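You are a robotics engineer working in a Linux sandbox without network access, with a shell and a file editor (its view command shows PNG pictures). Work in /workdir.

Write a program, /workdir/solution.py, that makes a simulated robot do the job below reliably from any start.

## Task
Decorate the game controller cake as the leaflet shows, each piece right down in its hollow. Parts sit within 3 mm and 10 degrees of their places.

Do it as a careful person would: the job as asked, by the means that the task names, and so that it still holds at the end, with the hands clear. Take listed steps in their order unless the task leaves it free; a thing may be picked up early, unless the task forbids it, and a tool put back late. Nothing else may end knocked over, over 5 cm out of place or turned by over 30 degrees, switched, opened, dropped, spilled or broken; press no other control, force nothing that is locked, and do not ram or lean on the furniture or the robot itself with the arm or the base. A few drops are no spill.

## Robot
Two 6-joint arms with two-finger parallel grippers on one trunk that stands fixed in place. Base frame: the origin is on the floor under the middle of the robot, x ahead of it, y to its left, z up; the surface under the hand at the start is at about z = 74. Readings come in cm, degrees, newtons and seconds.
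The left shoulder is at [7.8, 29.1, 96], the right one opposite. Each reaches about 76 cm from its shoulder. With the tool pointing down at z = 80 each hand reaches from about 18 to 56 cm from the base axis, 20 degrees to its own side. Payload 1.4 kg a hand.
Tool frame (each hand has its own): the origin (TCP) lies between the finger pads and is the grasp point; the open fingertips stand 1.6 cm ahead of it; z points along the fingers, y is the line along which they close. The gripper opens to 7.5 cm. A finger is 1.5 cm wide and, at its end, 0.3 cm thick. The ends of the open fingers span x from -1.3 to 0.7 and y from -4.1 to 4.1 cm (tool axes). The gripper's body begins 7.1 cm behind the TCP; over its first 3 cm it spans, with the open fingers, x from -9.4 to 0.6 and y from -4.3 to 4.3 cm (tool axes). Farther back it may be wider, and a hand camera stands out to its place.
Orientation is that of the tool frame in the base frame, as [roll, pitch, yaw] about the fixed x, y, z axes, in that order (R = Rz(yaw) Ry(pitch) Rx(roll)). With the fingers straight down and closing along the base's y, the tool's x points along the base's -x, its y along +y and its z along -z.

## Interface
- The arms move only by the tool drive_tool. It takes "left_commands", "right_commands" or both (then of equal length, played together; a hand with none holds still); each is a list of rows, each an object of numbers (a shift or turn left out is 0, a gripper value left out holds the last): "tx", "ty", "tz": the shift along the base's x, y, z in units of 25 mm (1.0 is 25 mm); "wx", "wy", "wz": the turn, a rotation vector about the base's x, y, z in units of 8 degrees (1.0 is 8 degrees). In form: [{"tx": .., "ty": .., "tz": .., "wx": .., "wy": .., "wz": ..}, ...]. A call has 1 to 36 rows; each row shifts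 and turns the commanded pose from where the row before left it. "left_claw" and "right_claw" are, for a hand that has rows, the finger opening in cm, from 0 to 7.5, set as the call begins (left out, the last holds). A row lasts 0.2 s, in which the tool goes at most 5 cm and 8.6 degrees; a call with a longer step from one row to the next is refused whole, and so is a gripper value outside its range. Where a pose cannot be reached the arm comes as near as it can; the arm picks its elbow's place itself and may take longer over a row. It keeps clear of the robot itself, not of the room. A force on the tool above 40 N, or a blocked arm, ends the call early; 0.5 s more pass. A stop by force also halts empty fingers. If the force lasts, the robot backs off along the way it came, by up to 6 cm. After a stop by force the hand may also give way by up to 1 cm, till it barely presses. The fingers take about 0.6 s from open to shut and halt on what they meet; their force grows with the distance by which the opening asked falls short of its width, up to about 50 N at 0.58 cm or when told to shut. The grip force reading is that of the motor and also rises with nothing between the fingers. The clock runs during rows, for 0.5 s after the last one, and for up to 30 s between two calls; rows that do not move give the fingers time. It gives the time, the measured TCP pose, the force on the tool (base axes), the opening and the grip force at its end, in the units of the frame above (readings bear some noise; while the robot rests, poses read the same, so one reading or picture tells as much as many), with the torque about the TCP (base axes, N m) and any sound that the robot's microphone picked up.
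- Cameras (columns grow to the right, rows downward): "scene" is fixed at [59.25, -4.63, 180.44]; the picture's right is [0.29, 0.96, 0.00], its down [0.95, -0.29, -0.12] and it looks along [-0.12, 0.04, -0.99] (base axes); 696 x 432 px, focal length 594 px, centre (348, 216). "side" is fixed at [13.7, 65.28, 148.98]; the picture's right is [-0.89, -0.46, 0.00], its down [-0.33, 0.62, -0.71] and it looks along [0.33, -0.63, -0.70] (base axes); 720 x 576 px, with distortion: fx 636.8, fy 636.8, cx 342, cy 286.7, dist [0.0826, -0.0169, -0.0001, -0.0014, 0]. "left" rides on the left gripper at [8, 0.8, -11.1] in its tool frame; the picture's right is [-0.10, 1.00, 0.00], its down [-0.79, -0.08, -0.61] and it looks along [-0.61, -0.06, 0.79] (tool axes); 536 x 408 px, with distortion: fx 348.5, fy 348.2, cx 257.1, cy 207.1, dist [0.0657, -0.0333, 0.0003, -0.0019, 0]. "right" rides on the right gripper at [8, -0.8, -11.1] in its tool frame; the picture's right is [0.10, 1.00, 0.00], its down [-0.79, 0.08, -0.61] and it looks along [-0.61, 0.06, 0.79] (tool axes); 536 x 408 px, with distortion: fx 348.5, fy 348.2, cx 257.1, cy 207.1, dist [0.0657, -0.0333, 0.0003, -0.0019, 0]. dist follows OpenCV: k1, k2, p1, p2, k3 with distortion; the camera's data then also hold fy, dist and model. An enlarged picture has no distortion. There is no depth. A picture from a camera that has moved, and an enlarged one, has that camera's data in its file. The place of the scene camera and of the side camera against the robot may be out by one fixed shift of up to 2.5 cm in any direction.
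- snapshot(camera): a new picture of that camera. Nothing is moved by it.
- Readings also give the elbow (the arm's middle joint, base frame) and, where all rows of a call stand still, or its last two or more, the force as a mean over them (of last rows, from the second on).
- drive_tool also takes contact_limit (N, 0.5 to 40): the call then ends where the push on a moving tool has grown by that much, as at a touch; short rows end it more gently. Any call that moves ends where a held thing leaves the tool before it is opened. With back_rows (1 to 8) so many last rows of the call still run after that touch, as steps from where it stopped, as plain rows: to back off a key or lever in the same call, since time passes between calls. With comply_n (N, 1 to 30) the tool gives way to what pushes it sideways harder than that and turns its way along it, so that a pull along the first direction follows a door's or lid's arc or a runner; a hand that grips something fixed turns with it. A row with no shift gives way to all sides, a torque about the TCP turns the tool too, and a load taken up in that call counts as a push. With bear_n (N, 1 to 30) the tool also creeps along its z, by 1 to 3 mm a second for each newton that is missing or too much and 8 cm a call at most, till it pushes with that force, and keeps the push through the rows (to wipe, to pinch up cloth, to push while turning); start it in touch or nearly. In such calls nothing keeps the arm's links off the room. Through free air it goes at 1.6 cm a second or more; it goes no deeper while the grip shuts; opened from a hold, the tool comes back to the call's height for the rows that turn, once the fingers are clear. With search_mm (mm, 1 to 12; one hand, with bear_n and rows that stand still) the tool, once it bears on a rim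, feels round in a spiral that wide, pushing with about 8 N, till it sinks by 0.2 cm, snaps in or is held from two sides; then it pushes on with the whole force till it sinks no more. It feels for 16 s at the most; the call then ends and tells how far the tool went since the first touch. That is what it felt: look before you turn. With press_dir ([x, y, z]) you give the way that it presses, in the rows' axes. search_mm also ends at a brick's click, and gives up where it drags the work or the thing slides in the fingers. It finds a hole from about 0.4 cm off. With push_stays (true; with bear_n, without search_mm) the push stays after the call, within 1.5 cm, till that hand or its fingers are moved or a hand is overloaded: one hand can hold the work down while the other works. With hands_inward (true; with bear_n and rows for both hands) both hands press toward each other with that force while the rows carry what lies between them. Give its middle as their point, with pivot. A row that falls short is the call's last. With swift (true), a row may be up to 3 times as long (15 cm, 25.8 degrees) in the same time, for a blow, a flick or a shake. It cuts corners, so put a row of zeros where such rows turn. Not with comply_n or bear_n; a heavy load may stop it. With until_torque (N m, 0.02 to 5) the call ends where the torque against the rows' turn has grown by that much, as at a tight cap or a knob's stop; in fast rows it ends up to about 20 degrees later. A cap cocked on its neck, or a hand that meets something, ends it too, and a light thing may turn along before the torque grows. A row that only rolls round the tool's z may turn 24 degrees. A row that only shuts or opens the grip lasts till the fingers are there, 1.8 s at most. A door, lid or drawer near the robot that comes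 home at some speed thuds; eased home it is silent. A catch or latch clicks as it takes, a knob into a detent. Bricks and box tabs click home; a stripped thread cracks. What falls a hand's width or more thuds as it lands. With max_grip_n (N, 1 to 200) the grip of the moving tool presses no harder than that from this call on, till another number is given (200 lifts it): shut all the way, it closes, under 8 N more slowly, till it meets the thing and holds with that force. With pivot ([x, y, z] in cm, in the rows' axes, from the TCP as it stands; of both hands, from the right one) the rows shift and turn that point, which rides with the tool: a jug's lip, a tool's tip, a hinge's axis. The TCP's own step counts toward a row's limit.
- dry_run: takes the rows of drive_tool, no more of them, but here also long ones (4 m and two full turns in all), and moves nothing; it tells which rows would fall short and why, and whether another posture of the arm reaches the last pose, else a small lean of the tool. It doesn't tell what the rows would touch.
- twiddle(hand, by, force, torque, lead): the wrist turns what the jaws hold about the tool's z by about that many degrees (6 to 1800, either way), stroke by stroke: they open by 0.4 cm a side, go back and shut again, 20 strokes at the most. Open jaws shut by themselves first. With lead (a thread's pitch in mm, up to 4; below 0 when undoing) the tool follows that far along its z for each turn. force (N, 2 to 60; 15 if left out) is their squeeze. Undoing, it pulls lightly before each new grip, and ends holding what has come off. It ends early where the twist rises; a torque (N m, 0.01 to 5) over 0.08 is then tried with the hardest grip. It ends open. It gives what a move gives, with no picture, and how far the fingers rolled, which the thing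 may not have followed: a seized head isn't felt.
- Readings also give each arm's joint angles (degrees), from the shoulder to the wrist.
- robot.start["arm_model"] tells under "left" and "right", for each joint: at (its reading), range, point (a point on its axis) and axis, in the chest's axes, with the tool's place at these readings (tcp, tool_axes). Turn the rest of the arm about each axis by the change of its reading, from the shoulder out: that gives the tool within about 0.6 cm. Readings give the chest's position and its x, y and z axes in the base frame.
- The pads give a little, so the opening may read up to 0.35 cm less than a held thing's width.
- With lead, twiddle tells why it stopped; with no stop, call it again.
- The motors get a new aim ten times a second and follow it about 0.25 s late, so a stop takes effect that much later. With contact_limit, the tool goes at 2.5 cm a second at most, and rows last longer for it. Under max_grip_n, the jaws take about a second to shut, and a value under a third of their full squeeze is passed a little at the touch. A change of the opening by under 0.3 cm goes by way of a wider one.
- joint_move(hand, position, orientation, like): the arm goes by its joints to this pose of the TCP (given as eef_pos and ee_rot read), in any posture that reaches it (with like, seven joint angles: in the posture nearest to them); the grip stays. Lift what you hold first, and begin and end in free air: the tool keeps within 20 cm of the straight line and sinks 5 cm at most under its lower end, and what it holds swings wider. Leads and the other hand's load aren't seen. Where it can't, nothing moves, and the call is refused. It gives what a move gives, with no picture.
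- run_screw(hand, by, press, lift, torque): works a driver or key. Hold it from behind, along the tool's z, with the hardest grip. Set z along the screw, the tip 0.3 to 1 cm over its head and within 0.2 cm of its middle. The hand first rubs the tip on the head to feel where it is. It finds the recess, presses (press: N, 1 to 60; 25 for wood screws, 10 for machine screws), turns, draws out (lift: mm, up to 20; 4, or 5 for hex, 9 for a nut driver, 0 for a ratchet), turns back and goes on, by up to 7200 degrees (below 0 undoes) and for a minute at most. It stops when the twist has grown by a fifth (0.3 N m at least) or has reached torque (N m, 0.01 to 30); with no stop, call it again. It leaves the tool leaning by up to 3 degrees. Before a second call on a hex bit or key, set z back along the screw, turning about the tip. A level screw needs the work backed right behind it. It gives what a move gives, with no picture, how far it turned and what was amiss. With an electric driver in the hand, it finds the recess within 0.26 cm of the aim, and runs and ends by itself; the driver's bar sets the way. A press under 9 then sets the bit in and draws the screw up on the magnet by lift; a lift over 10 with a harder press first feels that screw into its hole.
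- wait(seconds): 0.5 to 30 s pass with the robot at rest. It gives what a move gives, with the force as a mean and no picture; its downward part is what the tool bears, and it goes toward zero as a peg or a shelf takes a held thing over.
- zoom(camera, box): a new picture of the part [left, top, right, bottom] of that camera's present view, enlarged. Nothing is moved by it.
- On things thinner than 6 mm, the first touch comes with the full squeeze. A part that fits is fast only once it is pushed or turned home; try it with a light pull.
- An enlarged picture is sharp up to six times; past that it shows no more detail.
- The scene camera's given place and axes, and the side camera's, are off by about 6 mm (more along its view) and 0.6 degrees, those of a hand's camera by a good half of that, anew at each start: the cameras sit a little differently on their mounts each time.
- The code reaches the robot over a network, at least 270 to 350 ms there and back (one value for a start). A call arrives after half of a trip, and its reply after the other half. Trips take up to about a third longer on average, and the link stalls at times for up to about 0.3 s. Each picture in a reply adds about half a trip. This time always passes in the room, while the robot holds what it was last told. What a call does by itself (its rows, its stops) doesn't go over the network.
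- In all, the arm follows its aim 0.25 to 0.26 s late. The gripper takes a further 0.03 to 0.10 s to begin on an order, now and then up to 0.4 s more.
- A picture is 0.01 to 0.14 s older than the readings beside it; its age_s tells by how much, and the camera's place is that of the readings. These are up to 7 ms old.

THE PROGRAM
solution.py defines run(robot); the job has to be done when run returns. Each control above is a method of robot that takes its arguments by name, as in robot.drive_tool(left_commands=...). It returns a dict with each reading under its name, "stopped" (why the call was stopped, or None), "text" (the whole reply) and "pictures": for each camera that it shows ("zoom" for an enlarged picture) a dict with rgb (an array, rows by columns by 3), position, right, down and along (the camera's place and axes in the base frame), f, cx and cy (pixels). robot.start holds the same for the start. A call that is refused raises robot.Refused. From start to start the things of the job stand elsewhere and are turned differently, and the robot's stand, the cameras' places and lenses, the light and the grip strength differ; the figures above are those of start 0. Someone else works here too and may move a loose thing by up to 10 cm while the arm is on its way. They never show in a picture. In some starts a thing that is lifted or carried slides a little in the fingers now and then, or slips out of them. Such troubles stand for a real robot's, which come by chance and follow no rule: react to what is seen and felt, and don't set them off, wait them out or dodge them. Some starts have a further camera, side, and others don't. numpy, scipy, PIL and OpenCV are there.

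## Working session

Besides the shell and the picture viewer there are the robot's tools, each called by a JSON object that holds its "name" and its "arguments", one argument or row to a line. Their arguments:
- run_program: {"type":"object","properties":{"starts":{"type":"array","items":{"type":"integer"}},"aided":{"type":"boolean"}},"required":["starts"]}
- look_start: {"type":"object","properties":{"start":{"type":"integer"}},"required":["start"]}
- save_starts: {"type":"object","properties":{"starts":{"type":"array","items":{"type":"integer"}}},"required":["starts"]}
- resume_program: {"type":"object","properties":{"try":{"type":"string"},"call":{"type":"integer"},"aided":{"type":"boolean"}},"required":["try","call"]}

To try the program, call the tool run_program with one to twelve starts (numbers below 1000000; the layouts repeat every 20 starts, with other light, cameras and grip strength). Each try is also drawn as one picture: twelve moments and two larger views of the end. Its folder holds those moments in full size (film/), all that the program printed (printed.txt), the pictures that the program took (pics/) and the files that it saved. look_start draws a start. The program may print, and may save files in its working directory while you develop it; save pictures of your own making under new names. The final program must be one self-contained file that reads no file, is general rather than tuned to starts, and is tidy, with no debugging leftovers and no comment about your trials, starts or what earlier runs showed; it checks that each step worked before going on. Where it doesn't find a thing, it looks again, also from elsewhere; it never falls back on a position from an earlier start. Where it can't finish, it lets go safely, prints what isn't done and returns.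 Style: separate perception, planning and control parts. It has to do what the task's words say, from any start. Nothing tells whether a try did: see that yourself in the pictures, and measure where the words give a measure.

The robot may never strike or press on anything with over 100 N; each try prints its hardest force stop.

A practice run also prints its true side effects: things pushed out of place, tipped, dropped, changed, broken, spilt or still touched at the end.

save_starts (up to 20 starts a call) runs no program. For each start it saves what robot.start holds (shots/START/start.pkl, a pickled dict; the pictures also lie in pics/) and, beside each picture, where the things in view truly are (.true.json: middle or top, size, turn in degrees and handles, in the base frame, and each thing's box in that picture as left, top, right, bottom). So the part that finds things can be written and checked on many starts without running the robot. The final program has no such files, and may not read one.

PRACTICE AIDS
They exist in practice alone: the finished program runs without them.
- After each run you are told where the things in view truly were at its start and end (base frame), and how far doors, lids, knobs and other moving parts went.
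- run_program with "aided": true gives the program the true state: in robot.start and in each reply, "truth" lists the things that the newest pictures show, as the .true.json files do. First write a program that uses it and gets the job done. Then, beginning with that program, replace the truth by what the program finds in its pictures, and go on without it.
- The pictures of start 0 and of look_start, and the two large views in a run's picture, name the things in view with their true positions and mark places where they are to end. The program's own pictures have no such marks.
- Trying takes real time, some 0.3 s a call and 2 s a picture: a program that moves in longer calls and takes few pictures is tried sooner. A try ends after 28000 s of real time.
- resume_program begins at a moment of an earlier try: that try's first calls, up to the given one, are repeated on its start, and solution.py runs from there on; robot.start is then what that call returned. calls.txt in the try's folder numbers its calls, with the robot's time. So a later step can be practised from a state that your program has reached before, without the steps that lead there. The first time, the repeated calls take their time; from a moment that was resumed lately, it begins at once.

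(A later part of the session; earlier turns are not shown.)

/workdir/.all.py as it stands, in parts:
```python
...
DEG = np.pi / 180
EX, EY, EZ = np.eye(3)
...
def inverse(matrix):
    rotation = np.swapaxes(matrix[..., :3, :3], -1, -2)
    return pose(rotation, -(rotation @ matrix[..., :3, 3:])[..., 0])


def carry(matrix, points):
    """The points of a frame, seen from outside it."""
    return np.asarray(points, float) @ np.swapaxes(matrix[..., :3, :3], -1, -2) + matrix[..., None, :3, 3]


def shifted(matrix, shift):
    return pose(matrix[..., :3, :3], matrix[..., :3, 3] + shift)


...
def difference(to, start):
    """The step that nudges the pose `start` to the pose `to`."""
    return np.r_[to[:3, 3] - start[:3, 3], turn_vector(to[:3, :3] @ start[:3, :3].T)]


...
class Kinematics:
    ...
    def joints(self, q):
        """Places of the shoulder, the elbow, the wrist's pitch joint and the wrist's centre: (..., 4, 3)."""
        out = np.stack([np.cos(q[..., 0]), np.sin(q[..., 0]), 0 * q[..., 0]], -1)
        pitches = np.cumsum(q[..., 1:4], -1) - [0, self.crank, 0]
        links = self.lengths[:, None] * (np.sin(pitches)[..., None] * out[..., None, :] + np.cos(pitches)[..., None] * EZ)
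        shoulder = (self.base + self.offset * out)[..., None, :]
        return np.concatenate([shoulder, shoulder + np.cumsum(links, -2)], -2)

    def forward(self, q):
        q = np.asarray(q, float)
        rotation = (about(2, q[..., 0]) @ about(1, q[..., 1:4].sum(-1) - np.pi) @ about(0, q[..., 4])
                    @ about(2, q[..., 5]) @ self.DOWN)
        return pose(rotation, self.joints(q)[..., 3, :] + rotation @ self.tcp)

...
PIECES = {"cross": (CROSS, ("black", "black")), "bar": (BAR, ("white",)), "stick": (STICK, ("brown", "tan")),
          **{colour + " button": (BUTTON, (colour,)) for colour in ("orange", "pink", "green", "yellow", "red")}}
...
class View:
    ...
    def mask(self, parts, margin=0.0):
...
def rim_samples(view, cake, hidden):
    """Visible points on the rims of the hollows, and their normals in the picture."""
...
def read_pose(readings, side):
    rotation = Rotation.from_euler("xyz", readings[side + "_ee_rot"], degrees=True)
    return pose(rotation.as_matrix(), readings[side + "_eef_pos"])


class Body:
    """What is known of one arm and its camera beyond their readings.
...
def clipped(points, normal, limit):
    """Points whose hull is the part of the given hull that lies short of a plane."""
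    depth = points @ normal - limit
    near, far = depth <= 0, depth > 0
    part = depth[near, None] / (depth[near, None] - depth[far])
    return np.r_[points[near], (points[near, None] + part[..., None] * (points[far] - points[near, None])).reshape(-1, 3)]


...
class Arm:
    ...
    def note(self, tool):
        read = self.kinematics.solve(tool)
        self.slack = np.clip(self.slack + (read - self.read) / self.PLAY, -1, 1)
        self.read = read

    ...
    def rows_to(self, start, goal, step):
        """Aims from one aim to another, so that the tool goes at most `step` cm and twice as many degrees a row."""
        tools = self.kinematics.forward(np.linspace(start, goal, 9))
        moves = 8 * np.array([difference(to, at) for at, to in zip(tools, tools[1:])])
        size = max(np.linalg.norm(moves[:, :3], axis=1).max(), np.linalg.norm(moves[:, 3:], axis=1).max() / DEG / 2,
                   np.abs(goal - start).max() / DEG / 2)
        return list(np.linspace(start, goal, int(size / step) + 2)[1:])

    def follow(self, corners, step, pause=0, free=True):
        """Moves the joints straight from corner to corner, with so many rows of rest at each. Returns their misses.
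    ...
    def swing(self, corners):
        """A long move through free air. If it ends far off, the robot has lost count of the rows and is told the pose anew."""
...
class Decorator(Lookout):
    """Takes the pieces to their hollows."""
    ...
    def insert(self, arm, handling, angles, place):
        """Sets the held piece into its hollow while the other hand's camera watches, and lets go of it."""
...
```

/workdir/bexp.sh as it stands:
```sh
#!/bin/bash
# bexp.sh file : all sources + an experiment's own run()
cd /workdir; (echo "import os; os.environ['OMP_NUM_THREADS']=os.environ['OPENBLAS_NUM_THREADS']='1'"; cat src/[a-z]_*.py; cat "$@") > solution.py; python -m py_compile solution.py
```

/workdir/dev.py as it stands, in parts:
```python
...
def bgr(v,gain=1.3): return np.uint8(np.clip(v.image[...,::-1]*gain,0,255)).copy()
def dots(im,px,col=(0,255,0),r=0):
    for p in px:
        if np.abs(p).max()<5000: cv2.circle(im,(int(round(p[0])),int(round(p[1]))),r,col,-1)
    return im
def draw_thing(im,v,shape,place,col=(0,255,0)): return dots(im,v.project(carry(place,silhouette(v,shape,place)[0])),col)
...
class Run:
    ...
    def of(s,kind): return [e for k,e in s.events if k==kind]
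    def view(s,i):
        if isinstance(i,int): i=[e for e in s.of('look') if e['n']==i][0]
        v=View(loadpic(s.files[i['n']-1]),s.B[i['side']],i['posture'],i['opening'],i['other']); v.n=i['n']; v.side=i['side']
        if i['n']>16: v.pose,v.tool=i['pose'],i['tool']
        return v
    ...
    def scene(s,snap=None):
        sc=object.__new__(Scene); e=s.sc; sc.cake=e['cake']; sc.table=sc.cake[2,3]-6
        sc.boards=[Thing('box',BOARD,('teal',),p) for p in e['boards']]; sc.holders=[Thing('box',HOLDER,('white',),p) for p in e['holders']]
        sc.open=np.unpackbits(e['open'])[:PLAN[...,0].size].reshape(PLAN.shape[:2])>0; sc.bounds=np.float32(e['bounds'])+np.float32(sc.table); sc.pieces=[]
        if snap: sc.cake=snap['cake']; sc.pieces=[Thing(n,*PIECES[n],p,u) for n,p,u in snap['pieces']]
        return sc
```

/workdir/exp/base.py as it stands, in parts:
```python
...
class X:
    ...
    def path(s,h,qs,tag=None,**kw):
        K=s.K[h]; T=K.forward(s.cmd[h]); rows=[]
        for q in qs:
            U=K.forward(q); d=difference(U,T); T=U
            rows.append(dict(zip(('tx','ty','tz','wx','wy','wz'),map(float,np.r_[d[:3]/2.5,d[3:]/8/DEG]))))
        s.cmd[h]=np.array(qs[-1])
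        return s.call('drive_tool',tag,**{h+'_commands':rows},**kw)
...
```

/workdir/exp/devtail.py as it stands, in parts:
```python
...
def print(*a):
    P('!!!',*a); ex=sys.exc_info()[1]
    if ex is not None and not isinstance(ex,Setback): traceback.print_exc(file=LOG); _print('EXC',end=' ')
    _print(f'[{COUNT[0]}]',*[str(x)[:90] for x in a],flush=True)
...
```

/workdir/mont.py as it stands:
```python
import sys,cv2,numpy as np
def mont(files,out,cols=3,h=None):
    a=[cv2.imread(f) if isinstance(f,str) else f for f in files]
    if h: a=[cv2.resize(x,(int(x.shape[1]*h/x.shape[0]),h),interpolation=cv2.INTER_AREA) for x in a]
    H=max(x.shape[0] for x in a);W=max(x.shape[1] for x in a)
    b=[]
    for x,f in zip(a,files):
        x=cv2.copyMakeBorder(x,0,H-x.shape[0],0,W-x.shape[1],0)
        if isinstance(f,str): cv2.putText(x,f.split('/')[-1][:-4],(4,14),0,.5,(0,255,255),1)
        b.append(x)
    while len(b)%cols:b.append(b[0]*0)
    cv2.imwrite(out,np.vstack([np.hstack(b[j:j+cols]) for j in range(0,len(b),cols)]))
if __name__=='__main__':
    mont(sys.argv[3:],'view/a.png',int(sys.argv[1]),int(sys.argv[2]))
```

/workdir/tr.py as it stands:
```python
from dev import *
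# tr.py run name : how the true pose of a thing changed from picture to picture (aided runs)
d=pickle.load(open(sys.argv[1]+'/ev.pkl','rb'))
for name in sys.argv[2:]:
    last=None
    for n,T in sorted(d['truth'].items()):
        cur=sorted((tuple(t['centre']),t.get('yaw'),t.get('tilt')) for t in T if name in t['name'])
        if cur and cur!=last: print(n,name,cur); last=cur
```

```bash
cd /workdir && cat > exp/e12.py <<'EOF'

def rows_of(arm, aims):
    tools = arm.kinematics.forward([arm.aim, *aims])
    steps = [difference(to, start) / np.repeat([2.5, 8 * DEG], 3) for start, to in zip(tools, tools[1:])]
    return [dict(zip(("tx", "ty", "tz", "wx", "wy", "wz"), step.tolist())) for step in steps]
def brief(r): return ' / '.join(l for l in r['text'].split('\n') if not l.startswith(('left_','right_','chest','time')))[:700]
def run(robot):
    np.set_printoptions(precision=1,suppress=True,linewidth=200)
    job=Decorator(robot); L,R=job.arms
    for a in job.arms: a.swing([a.home])
    L.swing([np.array([-19,36,68,43,-21,-28])*DEG]); R.swing([np.array([30,25,90,47,-3,-3])*DEG]); R.swing([np.array([54,45,68,47,-3,-3])*DEG])
    print('at',L.angles/DEG,R.angles/DEG)
    aims=L.rows_to(L.aim,L.home,3.8); rows=rows_of(L,aims)
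    r=robot.dry_run(left_commands=rows); print('DRY',len(rows),list(r),brief(r))
    r=robot.dry_run(left_commands=rows[:2]); print('DRY2',brief(r))
    r=robot.drive_tool(left_commands=rows); print('DRIVE',r['stopped'],brief(r),[k for k in r if not k.startswith(('left','right'))]); L.note(read_pose(r,'left')); print(L.read/DEG)
    r=robot.drive_tool(left_commands=[{}]*3); print('ZERO',r['stopped'],brief(r)); L.note(read_pose(r,'left')); print(L.read/DEG)
    R.swing([np.array([31,50,59,51,7,21])*DEG]); R.swing([R.home])
    r=robot.drive_tool(left_commands=[{}]*3); print('ZERO2',r['stopped'],brief(r)); L.note(read_pose(r,'left')); print(L.read/DEG)
    L.aim=L.read; L.swing([L.home]); print('home?',L.read/DEG)
    aims=L.rows_to(L.aim,np.array([5,-5,100,98,0,0])*DEG,3.8); rows=rows_of(L,aims)
    r=robot.dry_run(left_commands=rows); print('DRY',len(rows),brief(r))
    r=robot.drive_tool(left_commands=rows); print('LIMIT',r['stopped'],brief(r)); L.note(read_pose(r,'left')); print(L.read/DEG, L.kinematics.forward(L.read)[:3,3], L.kinematics.forward(aims[-1])[:3,3])
    L.aim=aims[-1]; print('back',L.follow([L.home],3)/DEG)
EOF
./bexp.sh exp/e12.py
```

```text
(no output)
```

{"name": "run_program", "arguments": {
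  "starts": [18],
  "aided": true
}}

```text
start 18: the program ran to its end; ended at 38 s after 18 calls; force stops 0; side effects: none; picture: runs/021_start18/film.png
truly, at the start (base frame, cm): controller cake middle [52.4, 1.8, 77.0], turned -88.0 degrees; pink sugar button middle [58.5, -25.9, 75.9], turned -157.0 degrees; green sugar button middle [59.5, -19.6, 75.9], turned -130.0 degrees; yellow sugar button middle [37.8, 1.6, 75.0], turned 50.0 degrees; orange sugar button middle [53.3, -29.4, 75.9], turned -128.0 degrees; sugar cross middle [37.0, 33.1, 74.9], turned 91.0 degrees; sugar bar middle [56.2, 22.2, 75.9], turned -140.0 degrees; chocolate thumb stick middle [35.6, 10.7, 76.4], turned -139.0 degrees; sugar bar middle [37.6, 23.3, 74.9], turned -110.0 degrees; chocolate thumb stick middle [62.4, 29.3, 76.4], turned -2.0 degrees; red sugar button middle [46.5, -30.5, 75.9], turned 90.0 degrees; button board middle [51.5, -26.5, 74.5], turned -90.0 degrees; stick board middle [51.3, 29.6, 75.4], turned -88.0 degrees
truly, at the end (base frame, cm): controller cake middle [52.4, 1.8, 77.0], turned -88.0 degrees; pink sugar button middle [58.5, -25.9, 75.9], turned -157.0 degrees; green sugar button middle [59.5, -19.6, 75.9], turned -130.0 degrees; yellow sugar button middle [37.8, 1.6, 75.0], turned 50.0 degrees; orange sugar button middle [53.3, -29.4, 75.9], turned -128.0 degrees; sugar cross middle [37.0, 33.1, 74.9], turned 91.0 degrees; sugar bar middle [56.2, 22.2, 75.9], turned -140.0 degrees; chocolate thumb stick middle [35.6, 10.7, 76.4], turned -139.0 degrees; sugar bar middle [37.6, 23.3, 74.9], turned -110.0 degrees; chocolate thumb stick middle [62.4, 29.3, 76.4], turned -2.0 degrees; red sugar button middle [46.5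, -30.5, 75.9], turned 90.0 degrees; stick board middle [51.3, 29.6, 75.4], turned -88.0 degrees; button board middle [51.5, -26.5, 74.5], turned -90.0 degrees
at [-18.9  35.7  69.1  42.8 -20.8 -27.9] [54.2 44.9 68.3 47.4 -3.  -2.8]
DRY 11 ['stopped', 'text', 'left hand would fall short', 'truth', 'pictures'] left hand would fall short: row 4, 5, 6, 7, 8, 9, 10, 11 (row 4: the arm would meet the other arm; short by 1.0 cm and 2.0 degrees; another posture of the arm reaches the last pose)
DRY2 every row is in reach
DRIVE None left hand out of reach, approached as far as the arm can: row 4 (row 4: the arm would meet the other arm; short by 1.2 cm and 2.0 degrees) / left joints allow a turn about the tool's z of: [0.0, -70.0] ['stopped', 'text', 'time', 'chest position', 'chest axes', 'truth', 'pictures']
[-11.2  20.1  83.4  52.  -14.9 -20. ]
ZERO None left joints allow a turn about the tool's z of: [0.0, -70.0]
[-11.2  20.1  83.7  52.3 -14.6 -19.2]
ZERO2 None left joints allow a turn about the tool's z of: [100.0, -140.0]
[-11.1  20.1  83.6  52.6 -14.6 -19.2]
home? [  5.9 -16.4 117.3  74.2   0.3  -0.4]
DRY 4 left hand would fall short: row 3, 4 (row 3: joint 4 at its end (1 is at the shoulder); short by 1.4 cm and 4.0 degrees; no clear posture reaches the last pose from here; it does with the tool turned by [3.0, -30.0, 0.0] degrees about the base axes)
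LIMIT None left hand out of reach, approached as far as the arm can: row 3 (row 3: joint 4 at its end (1 is at the shoulder); short by 1.4 cm and 4.0 degrees) / left joints allow a turn about the tool's z of: [30.0, -30.0]
[  5.8 -11.  109.   86.5   0.3  -0.4] [ 21.7  31.7 100.9] [ 20.9  31.3 103.7]
back [  0.8  -5.8   9.4 -11.6   0.1   0.3]
```

```bash
cd /workdir && cat > t30.py <<'EOF'
from dev import *
# t30.py run n... : rims and held piece in these pictures
R=Run(sys.argv[1]); ims=[]
for n in map(int,sys.argv[2:]):
    v=R.view(n); im=bgr(v)
    for e in R.of('anchor'):
        if e['view']['n']==n:
            sc=R.scene(e['scene']); hid=np.unpackbits(e['hidden'])[:v.gripper.size].reshape(v.gripper.shape)>0
            parts=[carry(e['guess']@inverse(sc.cake),part) for p in sc.pieces if p.sure for part in p.parts()]
            parts=[clipped(part,-EZ,-e['guess'][2,3]) for part in parts if part[:,2].max()>e['guess'][2,3]]
            hid=hid|v.covered|v.mask(parts,.2); im[hid]=im[hid]*.8+np.array([0,0,40])
            dots(im,rim_samples(v,e['guess'],hid)[1],(255,255,0),1); dots(im,rim_samples(v,e['place'],hid)[1],(0,255,255),1)
    for e in R.of('refit'):
        for i,d in zip(e['sights'],e['drifts']):
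            if i['view']['n']==n: draw_thing(im,R.view(i['view']),PIECES[e['name']][0],shifted(e['place'],d))
    cv2.putText(im,f'{n} {v.side}',(5,20),0,.7,(0,0,255),2); ims.append(im)
mont(ims,'view/a.png',3,330)
EOF
python t30.py runs/020_start9 164 165 168 169 184 185; grep -n "stick" -A14 runs/020_start10/log.txt | sed -n '/17[0-9]|/p' | cut -c1-140 | head -20; awk '/===== pink/,/===== (green|yellow|orange)/' runs/020_start10/log.txt | cut -c1-140 | grep -v "measure" | head -40
```

```text
233:[172|477] !!! stick: the cake's hollows are not where they were
234-[172|478] dest [47.33  7.54 80.53] tilt 0 IN bend 74 lean 23
235-[174|483]   measure [-0.04  0.04  0.05] [-0.2 -0.2  0. ] s [0.82 0.74] 190 
236-[174|483]     over seat [ 0.11 -0.04  3.78] tilt 0.1 yaw 30.1
237-[175|485]     rims left [-0.13 -0.19 -0.02] 0.87 39
238-[176|486]     rims right [ 0.   -0.03  0.01] 0.84 26
239-[176|486]   measure [-0.08  0.09  0.08] [0. 0. 0.] s [0.72 0.64] 183 
240-[176|486]     over seat [-0.    0.56  2.88] tilt 1.2 yaw 29.9
241-[176|489]     trim [-0.33 -0.19  0.02] -> [ 0.02 -0.01 -0.03] 3
242-[177|490]     rims left [0.03 0.06 0.  ] 0.86 31
243-[178|491]     rims right [ 0.03 -0.01  0.  ] 0.76 16
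244-[178|491]   measure [-0.06  0.06  0.07] [-0.1  0.  -0. ] s [0.77 0.68] 185 
245-[178|491]     over seat [0.07 0.16 2.82] tilt 1.0 yaw 31.3
246-[178|494]     trim [ 0.08 -0.04 -0.01] -> [ 0.02  0.02 -0.  ] 3
247-[179|495]     rims left [-0.04  0.03  0.01] 0.86 31
[73|183] ===== pink button t 833 cpu 81 sim 0
[74|186]   aim_at [-0.15  0.06  0.17] [ 0.3  0.1 -0.7] s [0.94] 160 [1.]
[75|188]   aim_at [0.03 0.03 0.03] [0.  0.1 0.6] s [0.9] 158 [1.]
[75|190]     trim [0.24 0.13 0.1 ] -> [-0.08 -0.03 -0.03] 1
[75|191]   shut right 1.86 lean 31 tips 1.01
[76|193]   check_hold [-0.11 -0.04  0.07] [0.1 0.2 0.1] s [0.9] 106 [-0.5]
[76|193] dest [55.99 -4.38 80.44] tilt 0 IN bend 50 lean 31
[78|200]     over seat [0.1  0.06 3.37] tilt 1.2 yaw 0.1
[80|203]     over seat [-0.01  0.07  1.13] tilt 0.5 yaw -0.1
[80|207]     trim [0.08 0.06 0.03] -> [ 0.02  0.05 -0.04] 4
[82|209]     over seat [0.09 0.16 1.16] tilt 0.3 yaw 1.1
[82|212]     trim [-0.03  0.14 -0.04] -> [ 0.05  0.02 -0.06] 3
[84|214]     over seat [0.03 0.14 1.15] tilt 0.2 yaw 2.1
[84|215]     trim [-0.01  0.08 -0.04] -> [ 0.05  0.01 -0.06] 1
[84|216]   dip 0.68 sunk [-0.17 -0.07  0.08] F [5.6, 2.6, 3.2]
[84|218]   WRIGGLE sunk [-0.18 -0.1   0.05]
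[86|222]     over seat [ 0.09 -0.04  0.62] tilt 0.7 yaw 0.4
[88|225]     over seat [ 0.09 -0.01  0.44] tilt 0.6 yaw -0.0
[90|228]     over seat [-0.03 -0.04  0.81] tilt 1.1 yaw 0.2
[92|231]     over seat [0.16 0.2  0.8 ] tilt 0.5 yaw -0.4
[92|233]   dip 0.68 sunk [-0.24 -0.09  0.08] F [-0.8, 0.1, 0.3]
[92|235]   WRIGGLE sunk [-0.38 -0.09  0.05]
[94|239]     over seat [-0.12  0.37  1.15] tilt 1.7 yaw 0.0
[94|244]     trim [-0.27 -0.11 -0.11] -> [-0.09 -0.01 -0.03] 5
[96|246]     over seat [-0.04  0.2   1.14] tilt 1.7 yaw 0.4
[96|250]     trim [-0.09 -0.   -0.03] -> [ 0.03  0.03 -0.04] 4
[98|252]     over seat [-0.1   0.06  1.16] tilt 1.6 yaw -0.6
[98|254]     trim [ 0.06 -0.04 -0.04] -> [ 0.    0.03 -0.02] 2
[98|255]   dip 0.67 sunk [-0.33 -0.22 -0.08] F [-3.1, -1.2, 0.7]
[98|257]   WRIGGLE sunk [-0.75 -0.36  0.03]
[98|259] !!! pink button: the pink button won't go into its hollow
[98|260] dest [55.99 -4.38 80.44] tilt 0 IN bend 50 lean 31
[100|264]     over seat [-0.06  0.03  3.  ] tilt 1.9 yaw 19.6
[102|267]     over seat [-0.19  0.46  1.91] tilt 1.4 yaw 20.1
[104|270]     over seat [-0.01  0.58  1.77] tilt 1.4 yaw 19.6
[106|273]     over seat [-0.05  0.41  1.46] tilt 1.2 yaw 19.9
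[106|276]     trim [-0.2   0.   -0.01] -> [ 0.   -0.03  0.02] 3
[106|277]   dip 0.66 sunk [-0.1  -0.14  0.05] F [-4.9, -2.2, 0.9]
[106|279]   WRIGGLE sunk [-0.24  0.08  0.01]
[108|283]     over seat [0.13 0.19 0.78] tilt 0.3 yaw 19.6
```

View /workdir/view/a.png

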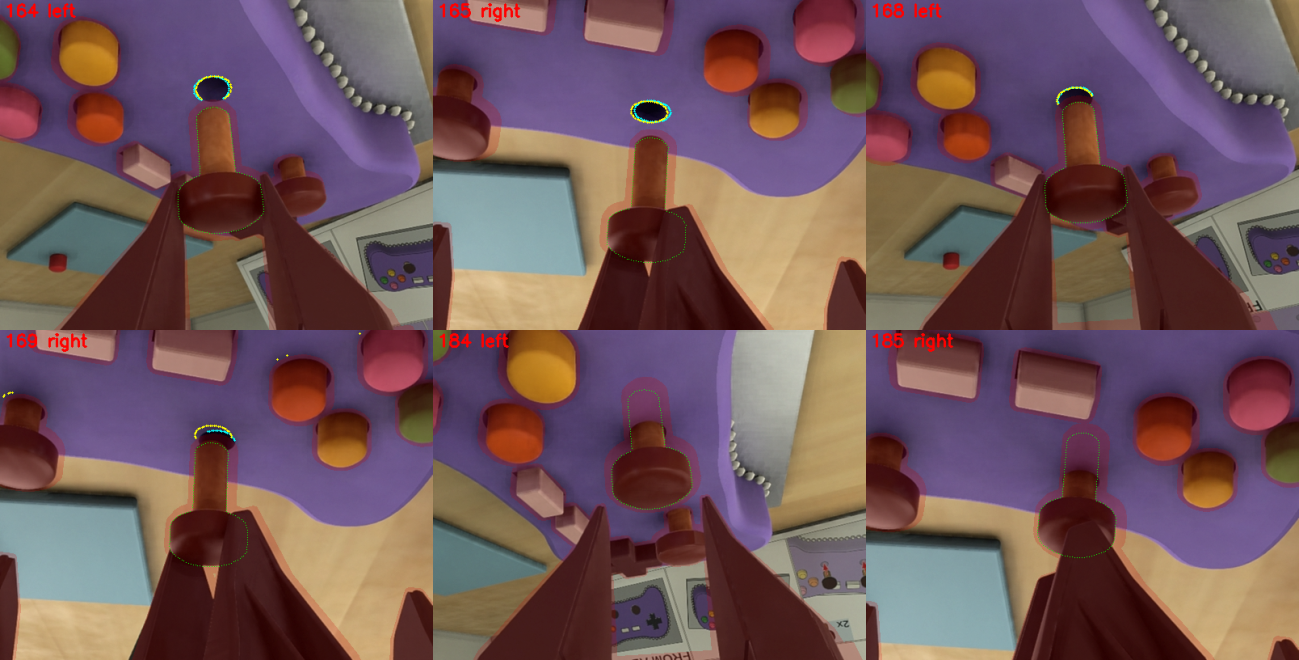

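```bash
cd /workdir && python t30.py runs/020_start10 83 84 87 88 107 108; grep -h "dip\|WRIGGLE" runs/020_*/log.txt | cut -c1-90 | awk '{printf "%s | ", $0; if(NR%2==0) print ""}' | sed 's/  */ /g'; awk '/===== pink/,/===== (green|yellow|orange)/' runs/020_start10/log.txt | cut -c1-140 | grep -v "measure" | tail -12
```

```text
[47|106] dip 0.80 sunk [-0.09 0.02 0.55] F [0.0, -0.2, 0.8] | [60|139] dip 0.80 sunk [-0.09 0.07 0.14] F [-0.2, 0.7, 1.0] | 
[60|141] WRIGGLE sunk [-0.11 0.02 0.56] | [71|177] dip 0.80 sunk [-0.04 0.02 0.54] F [-3.4, 2.4, -0.4] | 
[84|216] dip 0.68 sunk [-0.17 -0.07 0.08] F [5.6, 2.6, 3.2] | [84|218] WRIGGLE sunk [-0.18 -0.1 0.05] | 
[92|233] dip 0.68 sunk [-0.24 -0.09 0.08] F [-0.8, 0.1, 0.3] | [92|235] WRIGGLE sunk [-0.38 -0.09 0.05] | 
[98|255] dip 0.67 sunk [-0.33 -0.22 -0.08] F [-3.1, -1.2, 0.7] | [98|257] WRIGGLE sunk [-0.75 -0.36 0.03] | 
[106|277] dip 0.66 sunk [-0.1 -0.14 0.05] F [-4.9, -2.2, 0.9] | [106|279] WRIGGLE sunk [-0.24 0.08 0.01] | 
[114|297] dip 0.66 sunk [-0.07 -0.07 0.16] F [-1.6, -0.5, 1.4] | [114|299] WRIGGLE sunk [-0.07 0.1 0.6 ] | 
[125|332] dip 0.67 sunk [-0.01 -0.08 0.42] F [-11.7, -5.3, -1.0] | [138|374] dip 0.55 sunk [-0.05 -0.03 0.42] F [1.3, 2.2, 1.6] | 
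[149|405] dip 0.72 sunk [-0.02 -0.07 0.62] F [2.1, 1.4, 1.3] | [160|440] dip 2.20 sunk [-0.13 0.1 1.84] F [-2.9, 1.5, 0.5] | 
[180|497] dip 2.20 sunk [-0.18 0.1 1.85] F [1.4, -1.2, 1.0] | [52|121] dip 0.80 sunk [ 0.02 -0.09 0.62] F [-5.2, 2.0, -0.2] | 
[61|149] dip 0.80 sunk [-0. 0.03 0.61] F [-7.6, 4.8, -1.1] | [74|183] dip 0.77 sunk [-0.07 -0.04 0.19] F [-1.0, 1.5, 1.0] | 
[74|185] WRIGGLE sunk [-0.16 -0.07 0.62] | [83|216] dip 0.80 sunk [0.01 0.03 0.58] F [-8.5, -4.0, -1.3] | 
[92|243] dip 0.80 sunk [ 0.02 -0.06 0.5 ] F [-6.2, -1.6, 0.6] | [103|273] dip 0.69 sunk [-0.06 0.01 0.57] F [-2.9, -1.4, -0.8] | 
[112|299] dip 0.77 sunk [-0.08 0.02 0.55] F [-3.7, -1.9, 0.1] | [125|340] dip 2.20 sunk [-0.03 -0.16 1.96] F [1.4, 0.1, 0.8] | 
[136|373] dip 2.20 sunk [-0.01 0.08 1.87] F [1.9, -0.4, 0.0] | [49|114] dip 0.80 sunk [-0.12 -0.02 0.47] F [2.5, -1.2, 1.4] | 
[60|145] dip 0.80 sunk [-0.27 0.19 0.04] F [-3.0, 1.8, 1.9] | [60|147] WRIGGLE sunk [-0.23 0.18 0.02] | 
[68|166] dip 0.80 sunk [0. 0.04 0.62] F [0.5, -1.0, 0.1] | [81|204] dip 0.80 sunk [-0.31 0.06 0.02] F [3.6, -3.5, 3.2] | 
[81|206] WRIGGLE sunk [-0.53 0.26 -0.03] | [89|229] dip 0.80 sunk [-0.07 -0.03 0.57] F [-3.6, 2.4, 1.3] | 
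[100|264] dip 0.80 sunk [-0.11 -0.11 0.16] F [0.7, 0.8, 2.2] | [100|266] WRIGGLE sunk [ 0.02 -0.04 0.67] | 
[111|302] dip 0.80 sunk [-0. -0.09 0.35] F [-11.0, -5.0, -0.8] | [111|304] WRIGGLE sunk [-0.04 -0.13 0.6 ] | 
[124|347] dip 0.71 sunk [-0. -0.05 0.19] F [-1.7, -0.4, 0.8] | [124|349] WRIGGLE sunk [ 0.07 -0.04 0.58] | 
[137|394] dip 0.63 sunk [-0.06 0.03 0.52] F [3.9, 3.6, 0.2] | [148|424] dip 2.20 sunk [-0.06 0.1 1.95] F [0.3, -0.2, 0.7] | 
[159|459] dip 2.20 sunk [-0.09 0.09 1.92] F [-3.3, 2.0, 0.2] | [45|103] dip 0.80 sunk [-0.14 0.06 0.56] F [-4.0, 1.9, 0.3] | 
[56|131] dip 0.80 sunk [-0. -0.01 0.6 ] F [-0.5, 1.7, 0.6] | [65|158] dip 0.80 sunk [ 0.03 -0. 0.64] F [-2.5, 2.4, 0.4] | 
[78|199] dip 0.80 sunk [-0.01 -0.12 0.48] F [-0.3, 1.1, 0.6] | [95|260] dip 0.80 sunk [0.02 0.08 0.49] F [0.9, -0.1, 1.2] | 
[118|352] dip 0.61 sunk [ 0.11 -0.09 0.47] F [-1.7, 2.1, -0.4] | [131|393] dip 0.79 sunk [ 0.04 -0.05 0.57] F [-2.3, -5.7, -0.8] | 
[155|476] dip 2.20 sunk [-0.16 0.08 1.88] F [-1.8, 2.0, 0.9] | [169|519] dip 2.20 sunk [-2.32 1.83 0.33] F [2.4, -1.5, 6.1] | 
[169|521] WRIGGLE sunk [-1.23 0.87 0.47] | [183|558] dip 2.20 sunk [-0.11 0.04 1.87] F [-1.7, 1.3, 3.0] | 
[106|277]   dip 0.66 sunk [-0.1  -0.14  0.05] F [-4.9, -2.2, 0.9]
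[106|279]   WRIGGLE sunk [-0.24  0.08  0.01]
[108|283]     over seat [0.13 0.19 0.78] tilt 0.3 yaw 19.6
[110|286]     over seat [0.14 0.32 0.87] tilt 0.3 yaw 19.9
[112|289]     over seat [0.11 0.17 0.93] tilt 0.7 yaw 19.7
[112|293]     trim [-0.11  0.14  0.01] -> [-0.01  0.03 -0.  ] 4
[114|295]     over seat [-0.14  0.11  0.99] tilt 0.9 yaw 20.8
[114|296]     trim [-0.   -0.12 -0.01] -> [-0.    0.01 -0.  ] 1
[114|297]   dip 0.66 sunk [-0.07 -0.07  0.16] F [-1.6, -0.5, 1.4]
[114|299]   WRIGGLE sunk [-0.07  0.1   0.6 ]
[116|306] seated? pink button [ 0.08  0.01 -0.01] [0.3 0.5 0.1] [0.88 0.83] 77 [0.9 0. ]
[116|306] ===== green button t 1352 cpu 100 sim 0
```

View /workdir/view/a.png

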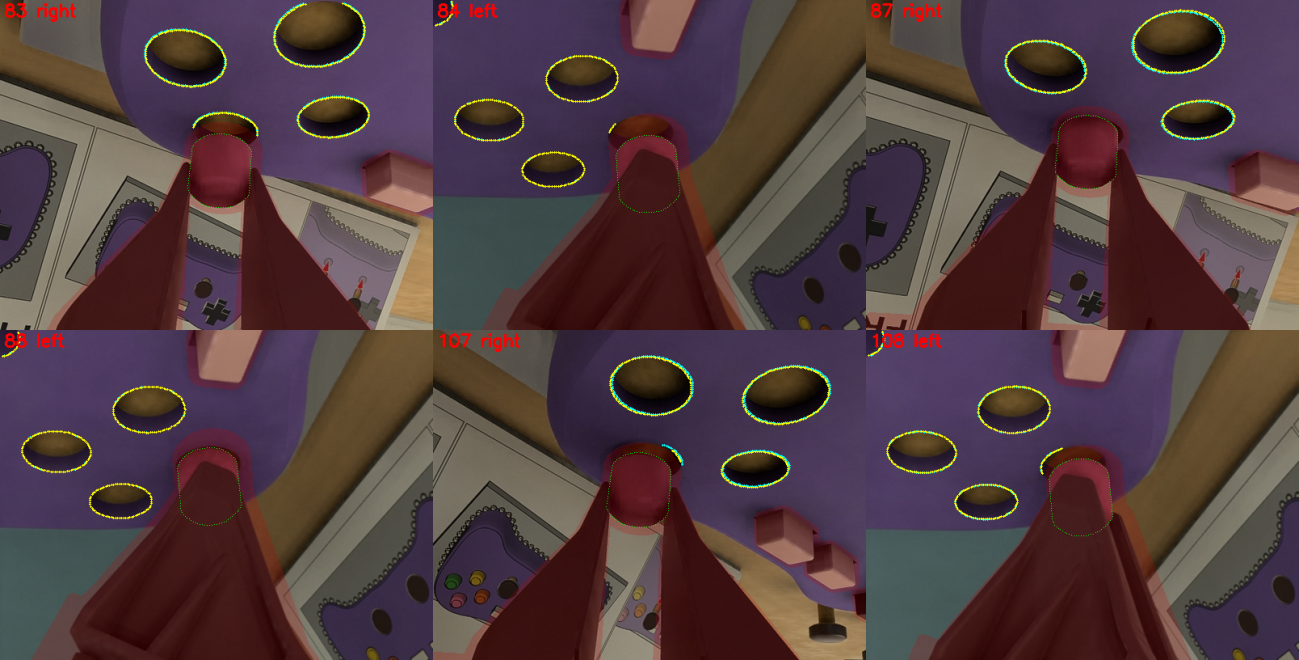

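```bash
cd /workdir && cat > mv3.py <<'EOF'
from dev import *
d=pickle.load(open(sys.argv[1]+'/ev.pkl','rb')); a,b=int(sys.argv[2]),int(sys.argv[3])
f=lambda v:' '.join('%5.2f'%x for x in v/DEG)
for m in d['moves']:
    if a<=m['n']<=b and m['by']!='swing':
        print('%3d %s %-5s'%(m['n'],m['side'][0],m['by']),'want',f(m['corners'][-1]-m['start']),'| miss',f(m['end']-m['corners'][-1]),'| sag',f(m['sag'][1:4]),'band',f(m['band'][1:4]))
EOF
python mv3.py runs/020_start10 78 94
```

```text
 78 r slide want  0.09  2.31  0.61 -2.33  0.05 -0.24 | miss -0.03 -0.04  0.19  0.06  0.15 -0.18 | sag -0.18  0.10  0.36 band  1.18  1.14  1.22
 80 r trim  want  0.00  0.00  0.00 -0.18  0.00 -0.10 | miss  0.05  0.01 -0.03 -0.36  0.01 -0.02 | sag -0.19  0.15  0.37 band  1.18  1.12  1.23
 80 r trim  want  0.00  0.00  0.00  0.30  0.00  0.42 | miss  0.05 -0.05  0.08  0.44  0.00  0.27 | sag -0.19  0.15  0.28 band  1.18  1.12  1.18
 80 r trim  want  0.00  0.00  0.00 -0.40  0.00  0.29 | miss  0.02  0.00 -0.01  0.18  0.01  0.20 | sag -0.19  0.15  0.39 band  1.18  1.12  1.13
 80 r trim  want  0.00  0.00  0.00 -0.20  0.00  0.10 | miss  0.01 -0.01  0.02  0.06 -0.04  0.32 | sag -0.19  0.15  0.44 band  1.18  1.12  1.15
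 82 r trim  want  0.00  0.00  0.00  0.00  0.36  0.00 | miss  0.04 -0.02  0.16 -0.08  0.03 -0.13 | sag -0.19  0.15  0.45 band  1.18  1.12  1.16
 82 r trim  want  0.00  0.00  0.00 -0.16  0.00  0.33 | miss  0.03  0.03 -0.06  0.18  0.10  0.19 | sag -0.19  0.15  0.45 band  1.18  1.12  1.16
 82 r trim  want  0.00  0.00  0.00  0.00  0.00  0.46 | miss  0.01  0.05 -0.09  0.11 -0.05 -0.03 | sag -0.19  0.15  0.50 band  1.18  1.12  1.18
 84 r trim  want  0.00  0.00  0.00  0.00  0.00 -0.64 | miss  0.02 -0.05  0.22 -0.15  0.03 -0.07 | sag -0.19  0.15  0.50 band  1.18  1.12  1.18
 84 r dip   want  0.00  0.97  0.65 -1.15 -0.00 -0.00 | miss -0.05 -0.51 -0.09 -0.07  0.03  0.03 | sag -0.19  0.15  0.50 band  1.18  1.12  1.18
 84 r slide want -0.00 -0.46 -0.65  1.11  0.00  0.00 | miss -0.08  0.36  0.41  0.04  0.03 -0.01 | sag -0.19  0.15  0.50 band  1.18  1.12  1.18
 86 r slide want  0.28 -1.02  1.01 -1.18 -0.77 -0.39 | miss -0.08  0.37  0.81 -0.61  0.33 -0.07 | sag -0.19  0.15  0.50 band  1.18  1.12  1.18
 88 r slide want  0.05 -1.23  0.98 -0.95  0.08 -0.07 | miss  0.04  0.03  0.81 -0.53  0.31  0.00 | sag -0.10  0.35  0.35 band  1.23  1.02  1.11
 90 r slide want  0.24 -1.16  1.82 -2.08 -0.88  0.01 | miss -0.04  0.98 -1.20  0.99 -0.30 -0.01 | sag -0.09  0.55  0.22 band  1.23  0.93  1.04
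 92 r slide want  0.15 -1.29  1.93 -1.78  0.27  0.11 | miss -0.05  0.31 -0.24  0.13  0.20  0.35 | sag  0.11  0.35  0.42 band  1.33  1.02  1.14
 92 r dip   want  0.00  1.04  0.57 -1.14 -0.00 -0.00 | miss -0.02 -0.80  0.30 -0.37 -0.02 -0.12 | sag  0.19  0.29  0.45 band  1.36  1.05  1.16
 92 r slide want  0.00 -0.49 -0.58  1.07 -0.00 -0.00 | miss  0.01  0.12 -0.09  0.07 -0.01 -0.01 | sag  0.19  0.29  0.45 band  1.36  1.05  1.16
 94 r trim  want  0.00  0.00  0.00  0.59  0.00 -0.24 | miss -0.02  0.04 -0.04  0.64  0.02 -0.40 | sag  0.19  0.29  0.45 band  1.36  1.05  1.16
 94 r trim  want  0.00  0.00  0.00 -0.43  0.00  0.15 | miss  0.06  0.05 -0.14  0.42 -0.07 -0.09 | sag  0.19  0.29  0.61 band  1.36  1.05  1.08
 94 r trim  want  0.00  0.00  0.00 -0.30  0.00  0.43 | miss  0.03 -0.07  0.12  0.13  0.06  0.06 | sag  0.19  0.29  0.71 band  1.36  1.05  1.13
 94 r trim  want  0.00  0.00  0.00 -0.25  0.00  0.44 | miss  0.01  0.02 -0.08  0.26 -0.08  0.06 | sag  0.19  0.29  0.74 band  1.36  1.05  1.14
 94 r trim  want  0.00  0.00  0.00 -0.20  0.00 -0.10 | miss -0.04 -0.07  0.12 -0.34  0.05  0.11 | sag  0.19  0.29  0.81 band  1.36  1.05  1.17
```

```bash
cd /workdir && cat > mv4.py <<'EOF'
from dev import *
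def load(run):
    d=pickle.load(open(run+'/ev.pkl','rb')); K={h:Body(h,d['start']).kinematics for h in('left','right')}; rows=[]; bad={'left':0,'right':0}
    for m in d['moves']:
        miss=m['end']-m['corners'][-1]
        if np.abs(miss).max()>2.2*DEG and m['by'] in('swing','rise'): bad[m['side']]+=1; continue
        pts=np.vstack([m['start'],m['corners']]); last=pts[-1]-pts[-2]
        k=K[m['side']]; q=m['end']; J=k.joints(q); T=k.forward(q); out=np.array([np.cos(q[0]),np.sin(q[0]),0])
        hand=(T[:3,3]-12*T[:3,2]-3*T[:3,0]-J[0])@out; e,w=(J[1]-J[0])@out,(J[2]-J[0])@out
        rows.append(dict(side=m['side'],by=m['by'],ep=bad[m['side']],n=m['n'],d=last/DEG,tot=(pts[-1]-pts[0])/DEG,miss=miss/DEG,lag=(miss+m['sag']-np.sign(last)*m['band'])/DEG,lev=np.array([0,.35*e+.25*w+.6*hand,.25*(w-e)+.6*(hand-e),hand-w,0,0]),q=q))
    return rows
if __name__=='__main__':
  for run in sys.argv[1:]:
    rows=load(run)
    for h in('left','right'):
        o=[]
        for j in range(6):
            R=[r for r in rows if r['side']==h and r['ep']==0 and r['by'] in('swing','rise') and abs(r['d'][j])>.5]
            w=np.array([np.sign(r['d'][j]) for r in R]); l=np.array([r['lev'][j] for r in R]); l=(l-np.array([0,35,20,5,0,0])[j])/10; y=np.array([r['lag'][j] for r in R])
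            A=np.c_[np.ones(len(w)),-w,l,-w*l] if j in(1,2,3) else np.c_[np.ones(len(w)),-w]
            c=np.linalg.lstsq(A,y,rcond=None)[0]; o.append('%s~%.2f/%.2f'%(np.round(c,2),np.std(y-A@c),np.std([r['miss'][j] for r in R])))
        print(run[-2:],h[0],len(R),' '.join(o).replace('  ',' '))
EOF
python mv4.py runs/020_*
```

```text
10 l 33 [0.01 0.58]~0.21/0.24 [0.11 1.36 0.09 0.23]~0.36/0.56 [0.2 0.57 0.95 1.17]~0.44/0.45 [-0.4  0.93 -0.59 0.55]~0.33/0.36 [-0.05 0.82]~0.18/0.19 [-0.24 0.95]~0.26/0.22
10 r 38 [-0.06 0.36]~0.19/0.17 [0.17 1.27 0.01 0.22]~0.35/0.45 [ 0.01 1.02 -1.22 -0.1 ]~0.60/0.45 [0.77 1.07 0.8 0.44]~0.50/0.34 [-0.06 1. ]~0.19/0.25 [0.02 0.86]~0.22/0.22
18 l 30 [-0.1  0.55]~0.22/0.21 [0.24 1.3 0.06 0.22]~0.23/0.40 [ 0.1  0.96 -0.13 -0.54]~0.31/0.34 [0.18 0.91 0.43 0.63]~0.26/0.32 [0.04 0.83]~0.19/0.19 [-0.  1.08]~0.23/0.23
18 r 27 [0.05 0.31]~0.26/0.26 [0.09 1.28 0.03 0.22]~0.26/0.38 [ 0.2  1.  -0.  0.18]~0.38/0.44 [0.15 1.13 0.26 1.02]~0.29/0.38 [-0.06 0.98]~0.23/0.25 [0.02 0.88]~0.15/0.16
t7 l 31 [-0.13 0.46]~0.30/0.32 [0.29 1.03 0.04 0.27]~0.35/0.57 [ 0.15 0.77 -0.61 0.14]~0.52/0.55 [0.23 1.04 0.22 0.5 ]~0.34/0.40 [0.03 0.83]~0.18/0.19 [0.05 0.84]~0.37/0.38
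t7 r 23 [0.07 0.41]~0.25/0.24 [0.27 1.47 0.13 0.32]~0.31/0.49 [ 0.52 1.21 -1.93 -0.15]~0.53/0.61 [-0.02 0.92 0.25 0.5 ]~0.40/0.45 [-0.09 0.81]~0.20/0.24 [-0.03 0.84]~0.20/0.21
t9 l 33 [-0.01 0.39]~0.23/0.24 [-0.03 1.33 0.08 0.21]~0.33/0.39 [0.08 0.97 0.29 0.91]~0.42/0.41 [ 0.25 1.17 -0.09 0.82]~0.43/0.44 [-0.03 0.79]~0.24/0.25 [0.01 0.91]~0.24/0.29
t9 r 24 [0.05 0.61]~0.18/0.19 [0.23 1.31 0.07 0.21]~0.27/0.44 [ 0.21 0.84 -0.71 0.83]~0.35/0.41 [0.13 1.  0.33 0.56]~0.30/0.39 [-0.12 1.02]~0.23/0.27 [-0.01 0.94]~0.23/0.26
```

```bash
cd /workdir && grep -n "^\[1\(69\|7[0-2]\)|" runs/020_start10/log.txt | cut -c1-140; python t30.py runs/020_start10 170 171 172 173 183 184; tail -12 runs/020_start10/log.txt | cut -c1-120
```

```text
226:[169|465]     rims right [0. 0. 0.] 0.00 0
227:[169|465]   measure [ 0. -0. -0.] [ 0.2  0.1 -0. ] s [0.74 0.6 ] 201 
228:[169|465]     over seat [0.07 0.18 2.36] tilt 0.3 yaw -39.9
229:[169|470]     trim [-0.08 -0.01  0.04] -> [ 0.09  0.04 -0.03] 5
230:[170|471]     rims left [0. 0. 0.] 0.00 0
231:[171|472]     rims right [0. 0. 0.] 0.00 0
232:[172|477] FOLLOW CAKE [0. 0. 0. 0. 0. 0.]
233:[172|477] !!! stick: the cake's hollows are not where they were
234:[172|478] dest [47.33  7.54 80.53] tilt 0 IN bend 74 lean 23
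[184|511]     rims right [0. 0. 0.] 0.00 0
[184|512] seated? cross [ 0.06 -0.05 -0.04] [0.1 0.4 0.3] [0.74 0.9 ] 84 
[184|512] seated? bar [ 0.09  0.   -0.01] [0.1 0.1 0.3] [0.82 0.77] 49 
[184|512] seated? bar [ 0.03 -0.07 -0.03] [ 0.2  0.1 -0.3] [0.82 0.77] 49 
[184|512] seated? pink button [ 0.07 -0.02 -0.  ] [ 0.1 -0.   0. ] [0.72 0.78] 40 [0. 0.]
[184|512] seated? green button [ 0.07 -0.01  0.01] [ 0.2 -0.  -0.1] [0.68 0.82] 35 [0. 0.]
[184|512] seated? orange button [ 0.05 -0.1  -0.02] [ 0.  -0.1  0.1] [0.78 0.79] 43 [0. 0.]
[184|512] seated? yellow button [ 0.09 -0.03  0.02] [ 0.1 -0.2 -0. ] [0.73 0.83] 40 [0. 0.]
[184|512] seated? stick [ 0.21 -0.12 -0.1 ] [0.3 1.2 0.8] [0.74 0.77] 106 
[184|512] seated? stick [ 0.21 -0.05 -0.09] [-0.8  1.2 -0.1] [0.72 0.7 ] 106 
[184|512] !!! All pieces are in place.
[184|512] end t 2329 cpu 135
```

View /workdir/view/a.png

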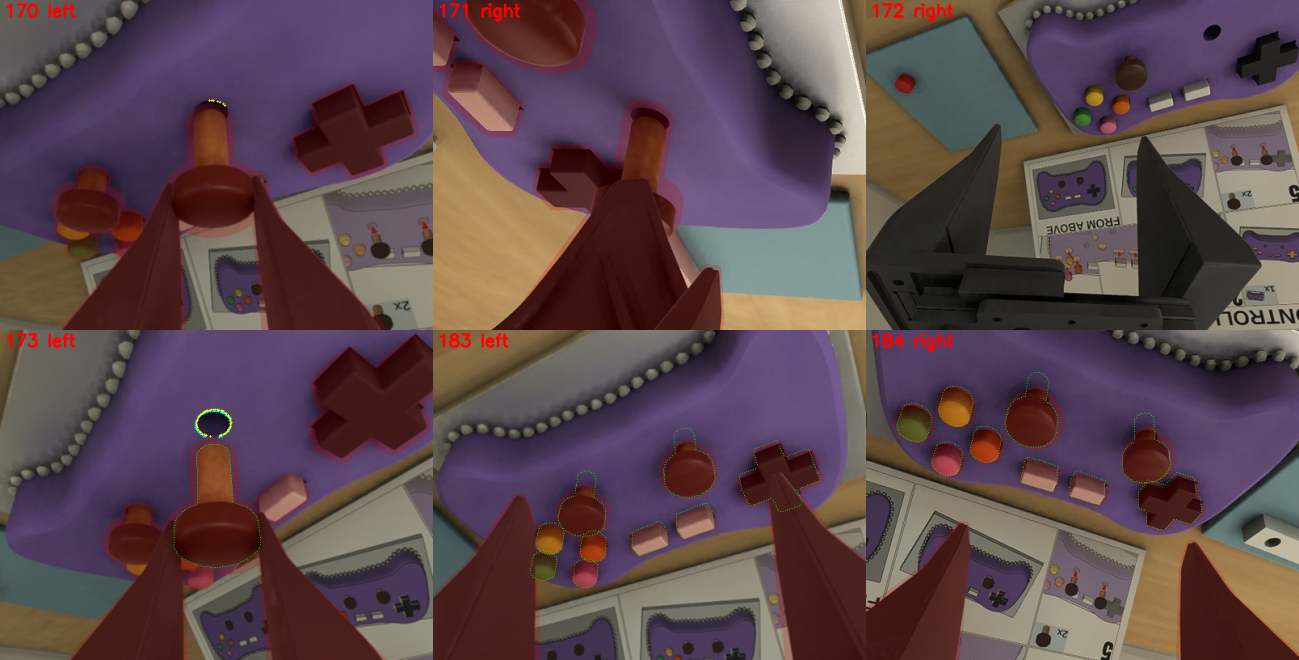

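```bash
cd /workdir && python t30.py runs/020_start9 105 106 107 108 109 111; python tr.py runs/020_start9 pink | sed -n 1,14p; python - <<'EOF'
import sys; sys.path.insert(0,'/workdir')
from dev import *
R=Run('runs/020_start9')
for m in R.moves:
    if 106<=m['n']<=109: print(m['n'],m['side'][0],m['by'],np.round(m['end']/DEG).astype(int),np.round((m['end']-m['corners'][-1])/DEG,1),m['force'])
print([np.round(b.errors/np.r_[[DEG]*11,1,1,1,1,1,1,[DEG]*3],2) for b in R.B.values()])
EOF
```

```text
1 pink [((46.0, -5.7, 75.0), 5.0, 90)]
100 pink [((46.0, -5.8, 82.7), 4.0, 91)]
101 pink [((38.9, -3.2, 83.0), 89.0, 92)]
102 pink [((39.0, -3.2, 75.0), 92.0, 90)]
106 pink [((39.0, -3.4, 88.7), 93.0, 90)]
107 pink [((31.5, 9.4, 83.3), 92.0, 0)]
109 pink [((28.3, -2.0, 82.5), 132.0, 11)]
110 pink [((28.2, -1.9, 75.0), 130.0, 0)]
114 pink [((28.2, -2.0, 82.1), 130.0, 1)]
115 pink [((30.9, 9.9, 83.8), 149.0, 0)]
117 pink [((31.4, 9.7, 81.6), 149.0, 0)]
118 pink [((31.3, 9.7, 81.6), 149.0, 0)]
119 pink [((31.0, 9.9, 80.3), 150.0, 0)]
148 pink [((30.9, 9.0, 80.3), 148.0, 0)]
106 r rise [ 53   8 123   5 -37 -37] [ 0.   0.  -0.2  0.2  0.  -0. ] [-0.2, -1.0, -2.1]
106 r swing [ 41  43  90  39  38 -97] [-0.2  0.4  0.2 -0.6  0.2 -0.2] [3.5, 1.7, -1.4]
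106 l swing [-13 -21 139  39 -30 -45] [-0.2 -0.2 -0.5  0.1  0.4  0.5] [-1.8, -0.4, 0.1]
108 r rise [ 41  43  90  39  38 -97] [ 0.   0.2  0.5 -0.5  0.  -0. ] [1.3, 0.3, -2.1]
108 r swing [ 38  45  84  65  21 -50] [-0.2  0.1 -0.8  0.6 -0.2  0.2] [0.4, 0.4, 0.3]
109 r slide [ 38  52  88  54  21 -50] [ 0.1 -0.1  0.2 -0.3 -0.1  0. ] [-4.0, -2.0, 0.4]
109 r slide [ 38  54  87  54  22 -50] [-0.3 -1.1 -0.3  1.5  0.8  0. ] [2.5, 2.7, 3.9]
109 r rise [ 38  46  85  64  22 -50] [ 0.   0.2 -0.1 -0.1  0.  -0. ] [1.9, 1.8, -1.1]
109 r rise [ 38  46  84  64  22 -50] [-0.1  0.3 -0.3 -0.1  0.1  0. ] [1.6, 1.1, -0.5]
109 l swing [  5 -15 117  73   0   0] [-0.1  0.6  0.3  0.  -0.1 -0.4] [-0.6, -0.7, -2.8]
109 r swing [ 54  22 106  42  -4 -30] [ 0.  -0.  -0.4  0.3  0.1  0.2] [1.6, 1.3, -0.7]
[array([-2.18, -0.37,  0.3 , -0.29,  0.58, -3.68,  0.07,  0.05,  0.23,  0.18,  0.2 , -0.04,  0.05,  0.09,  0.03,  0.01, -0.03, -0.02, -0.16,  0.04]), array([-1.36,  0.11,  0.04,  4.03,  0.44,  0.71,  0.04,  0.09,  0.39,  0.16,  0.12,  0.04, -0.05, -0.09,  0.25, -0.02, -0.06, -0.16, -0.02,  0.  ])]
```

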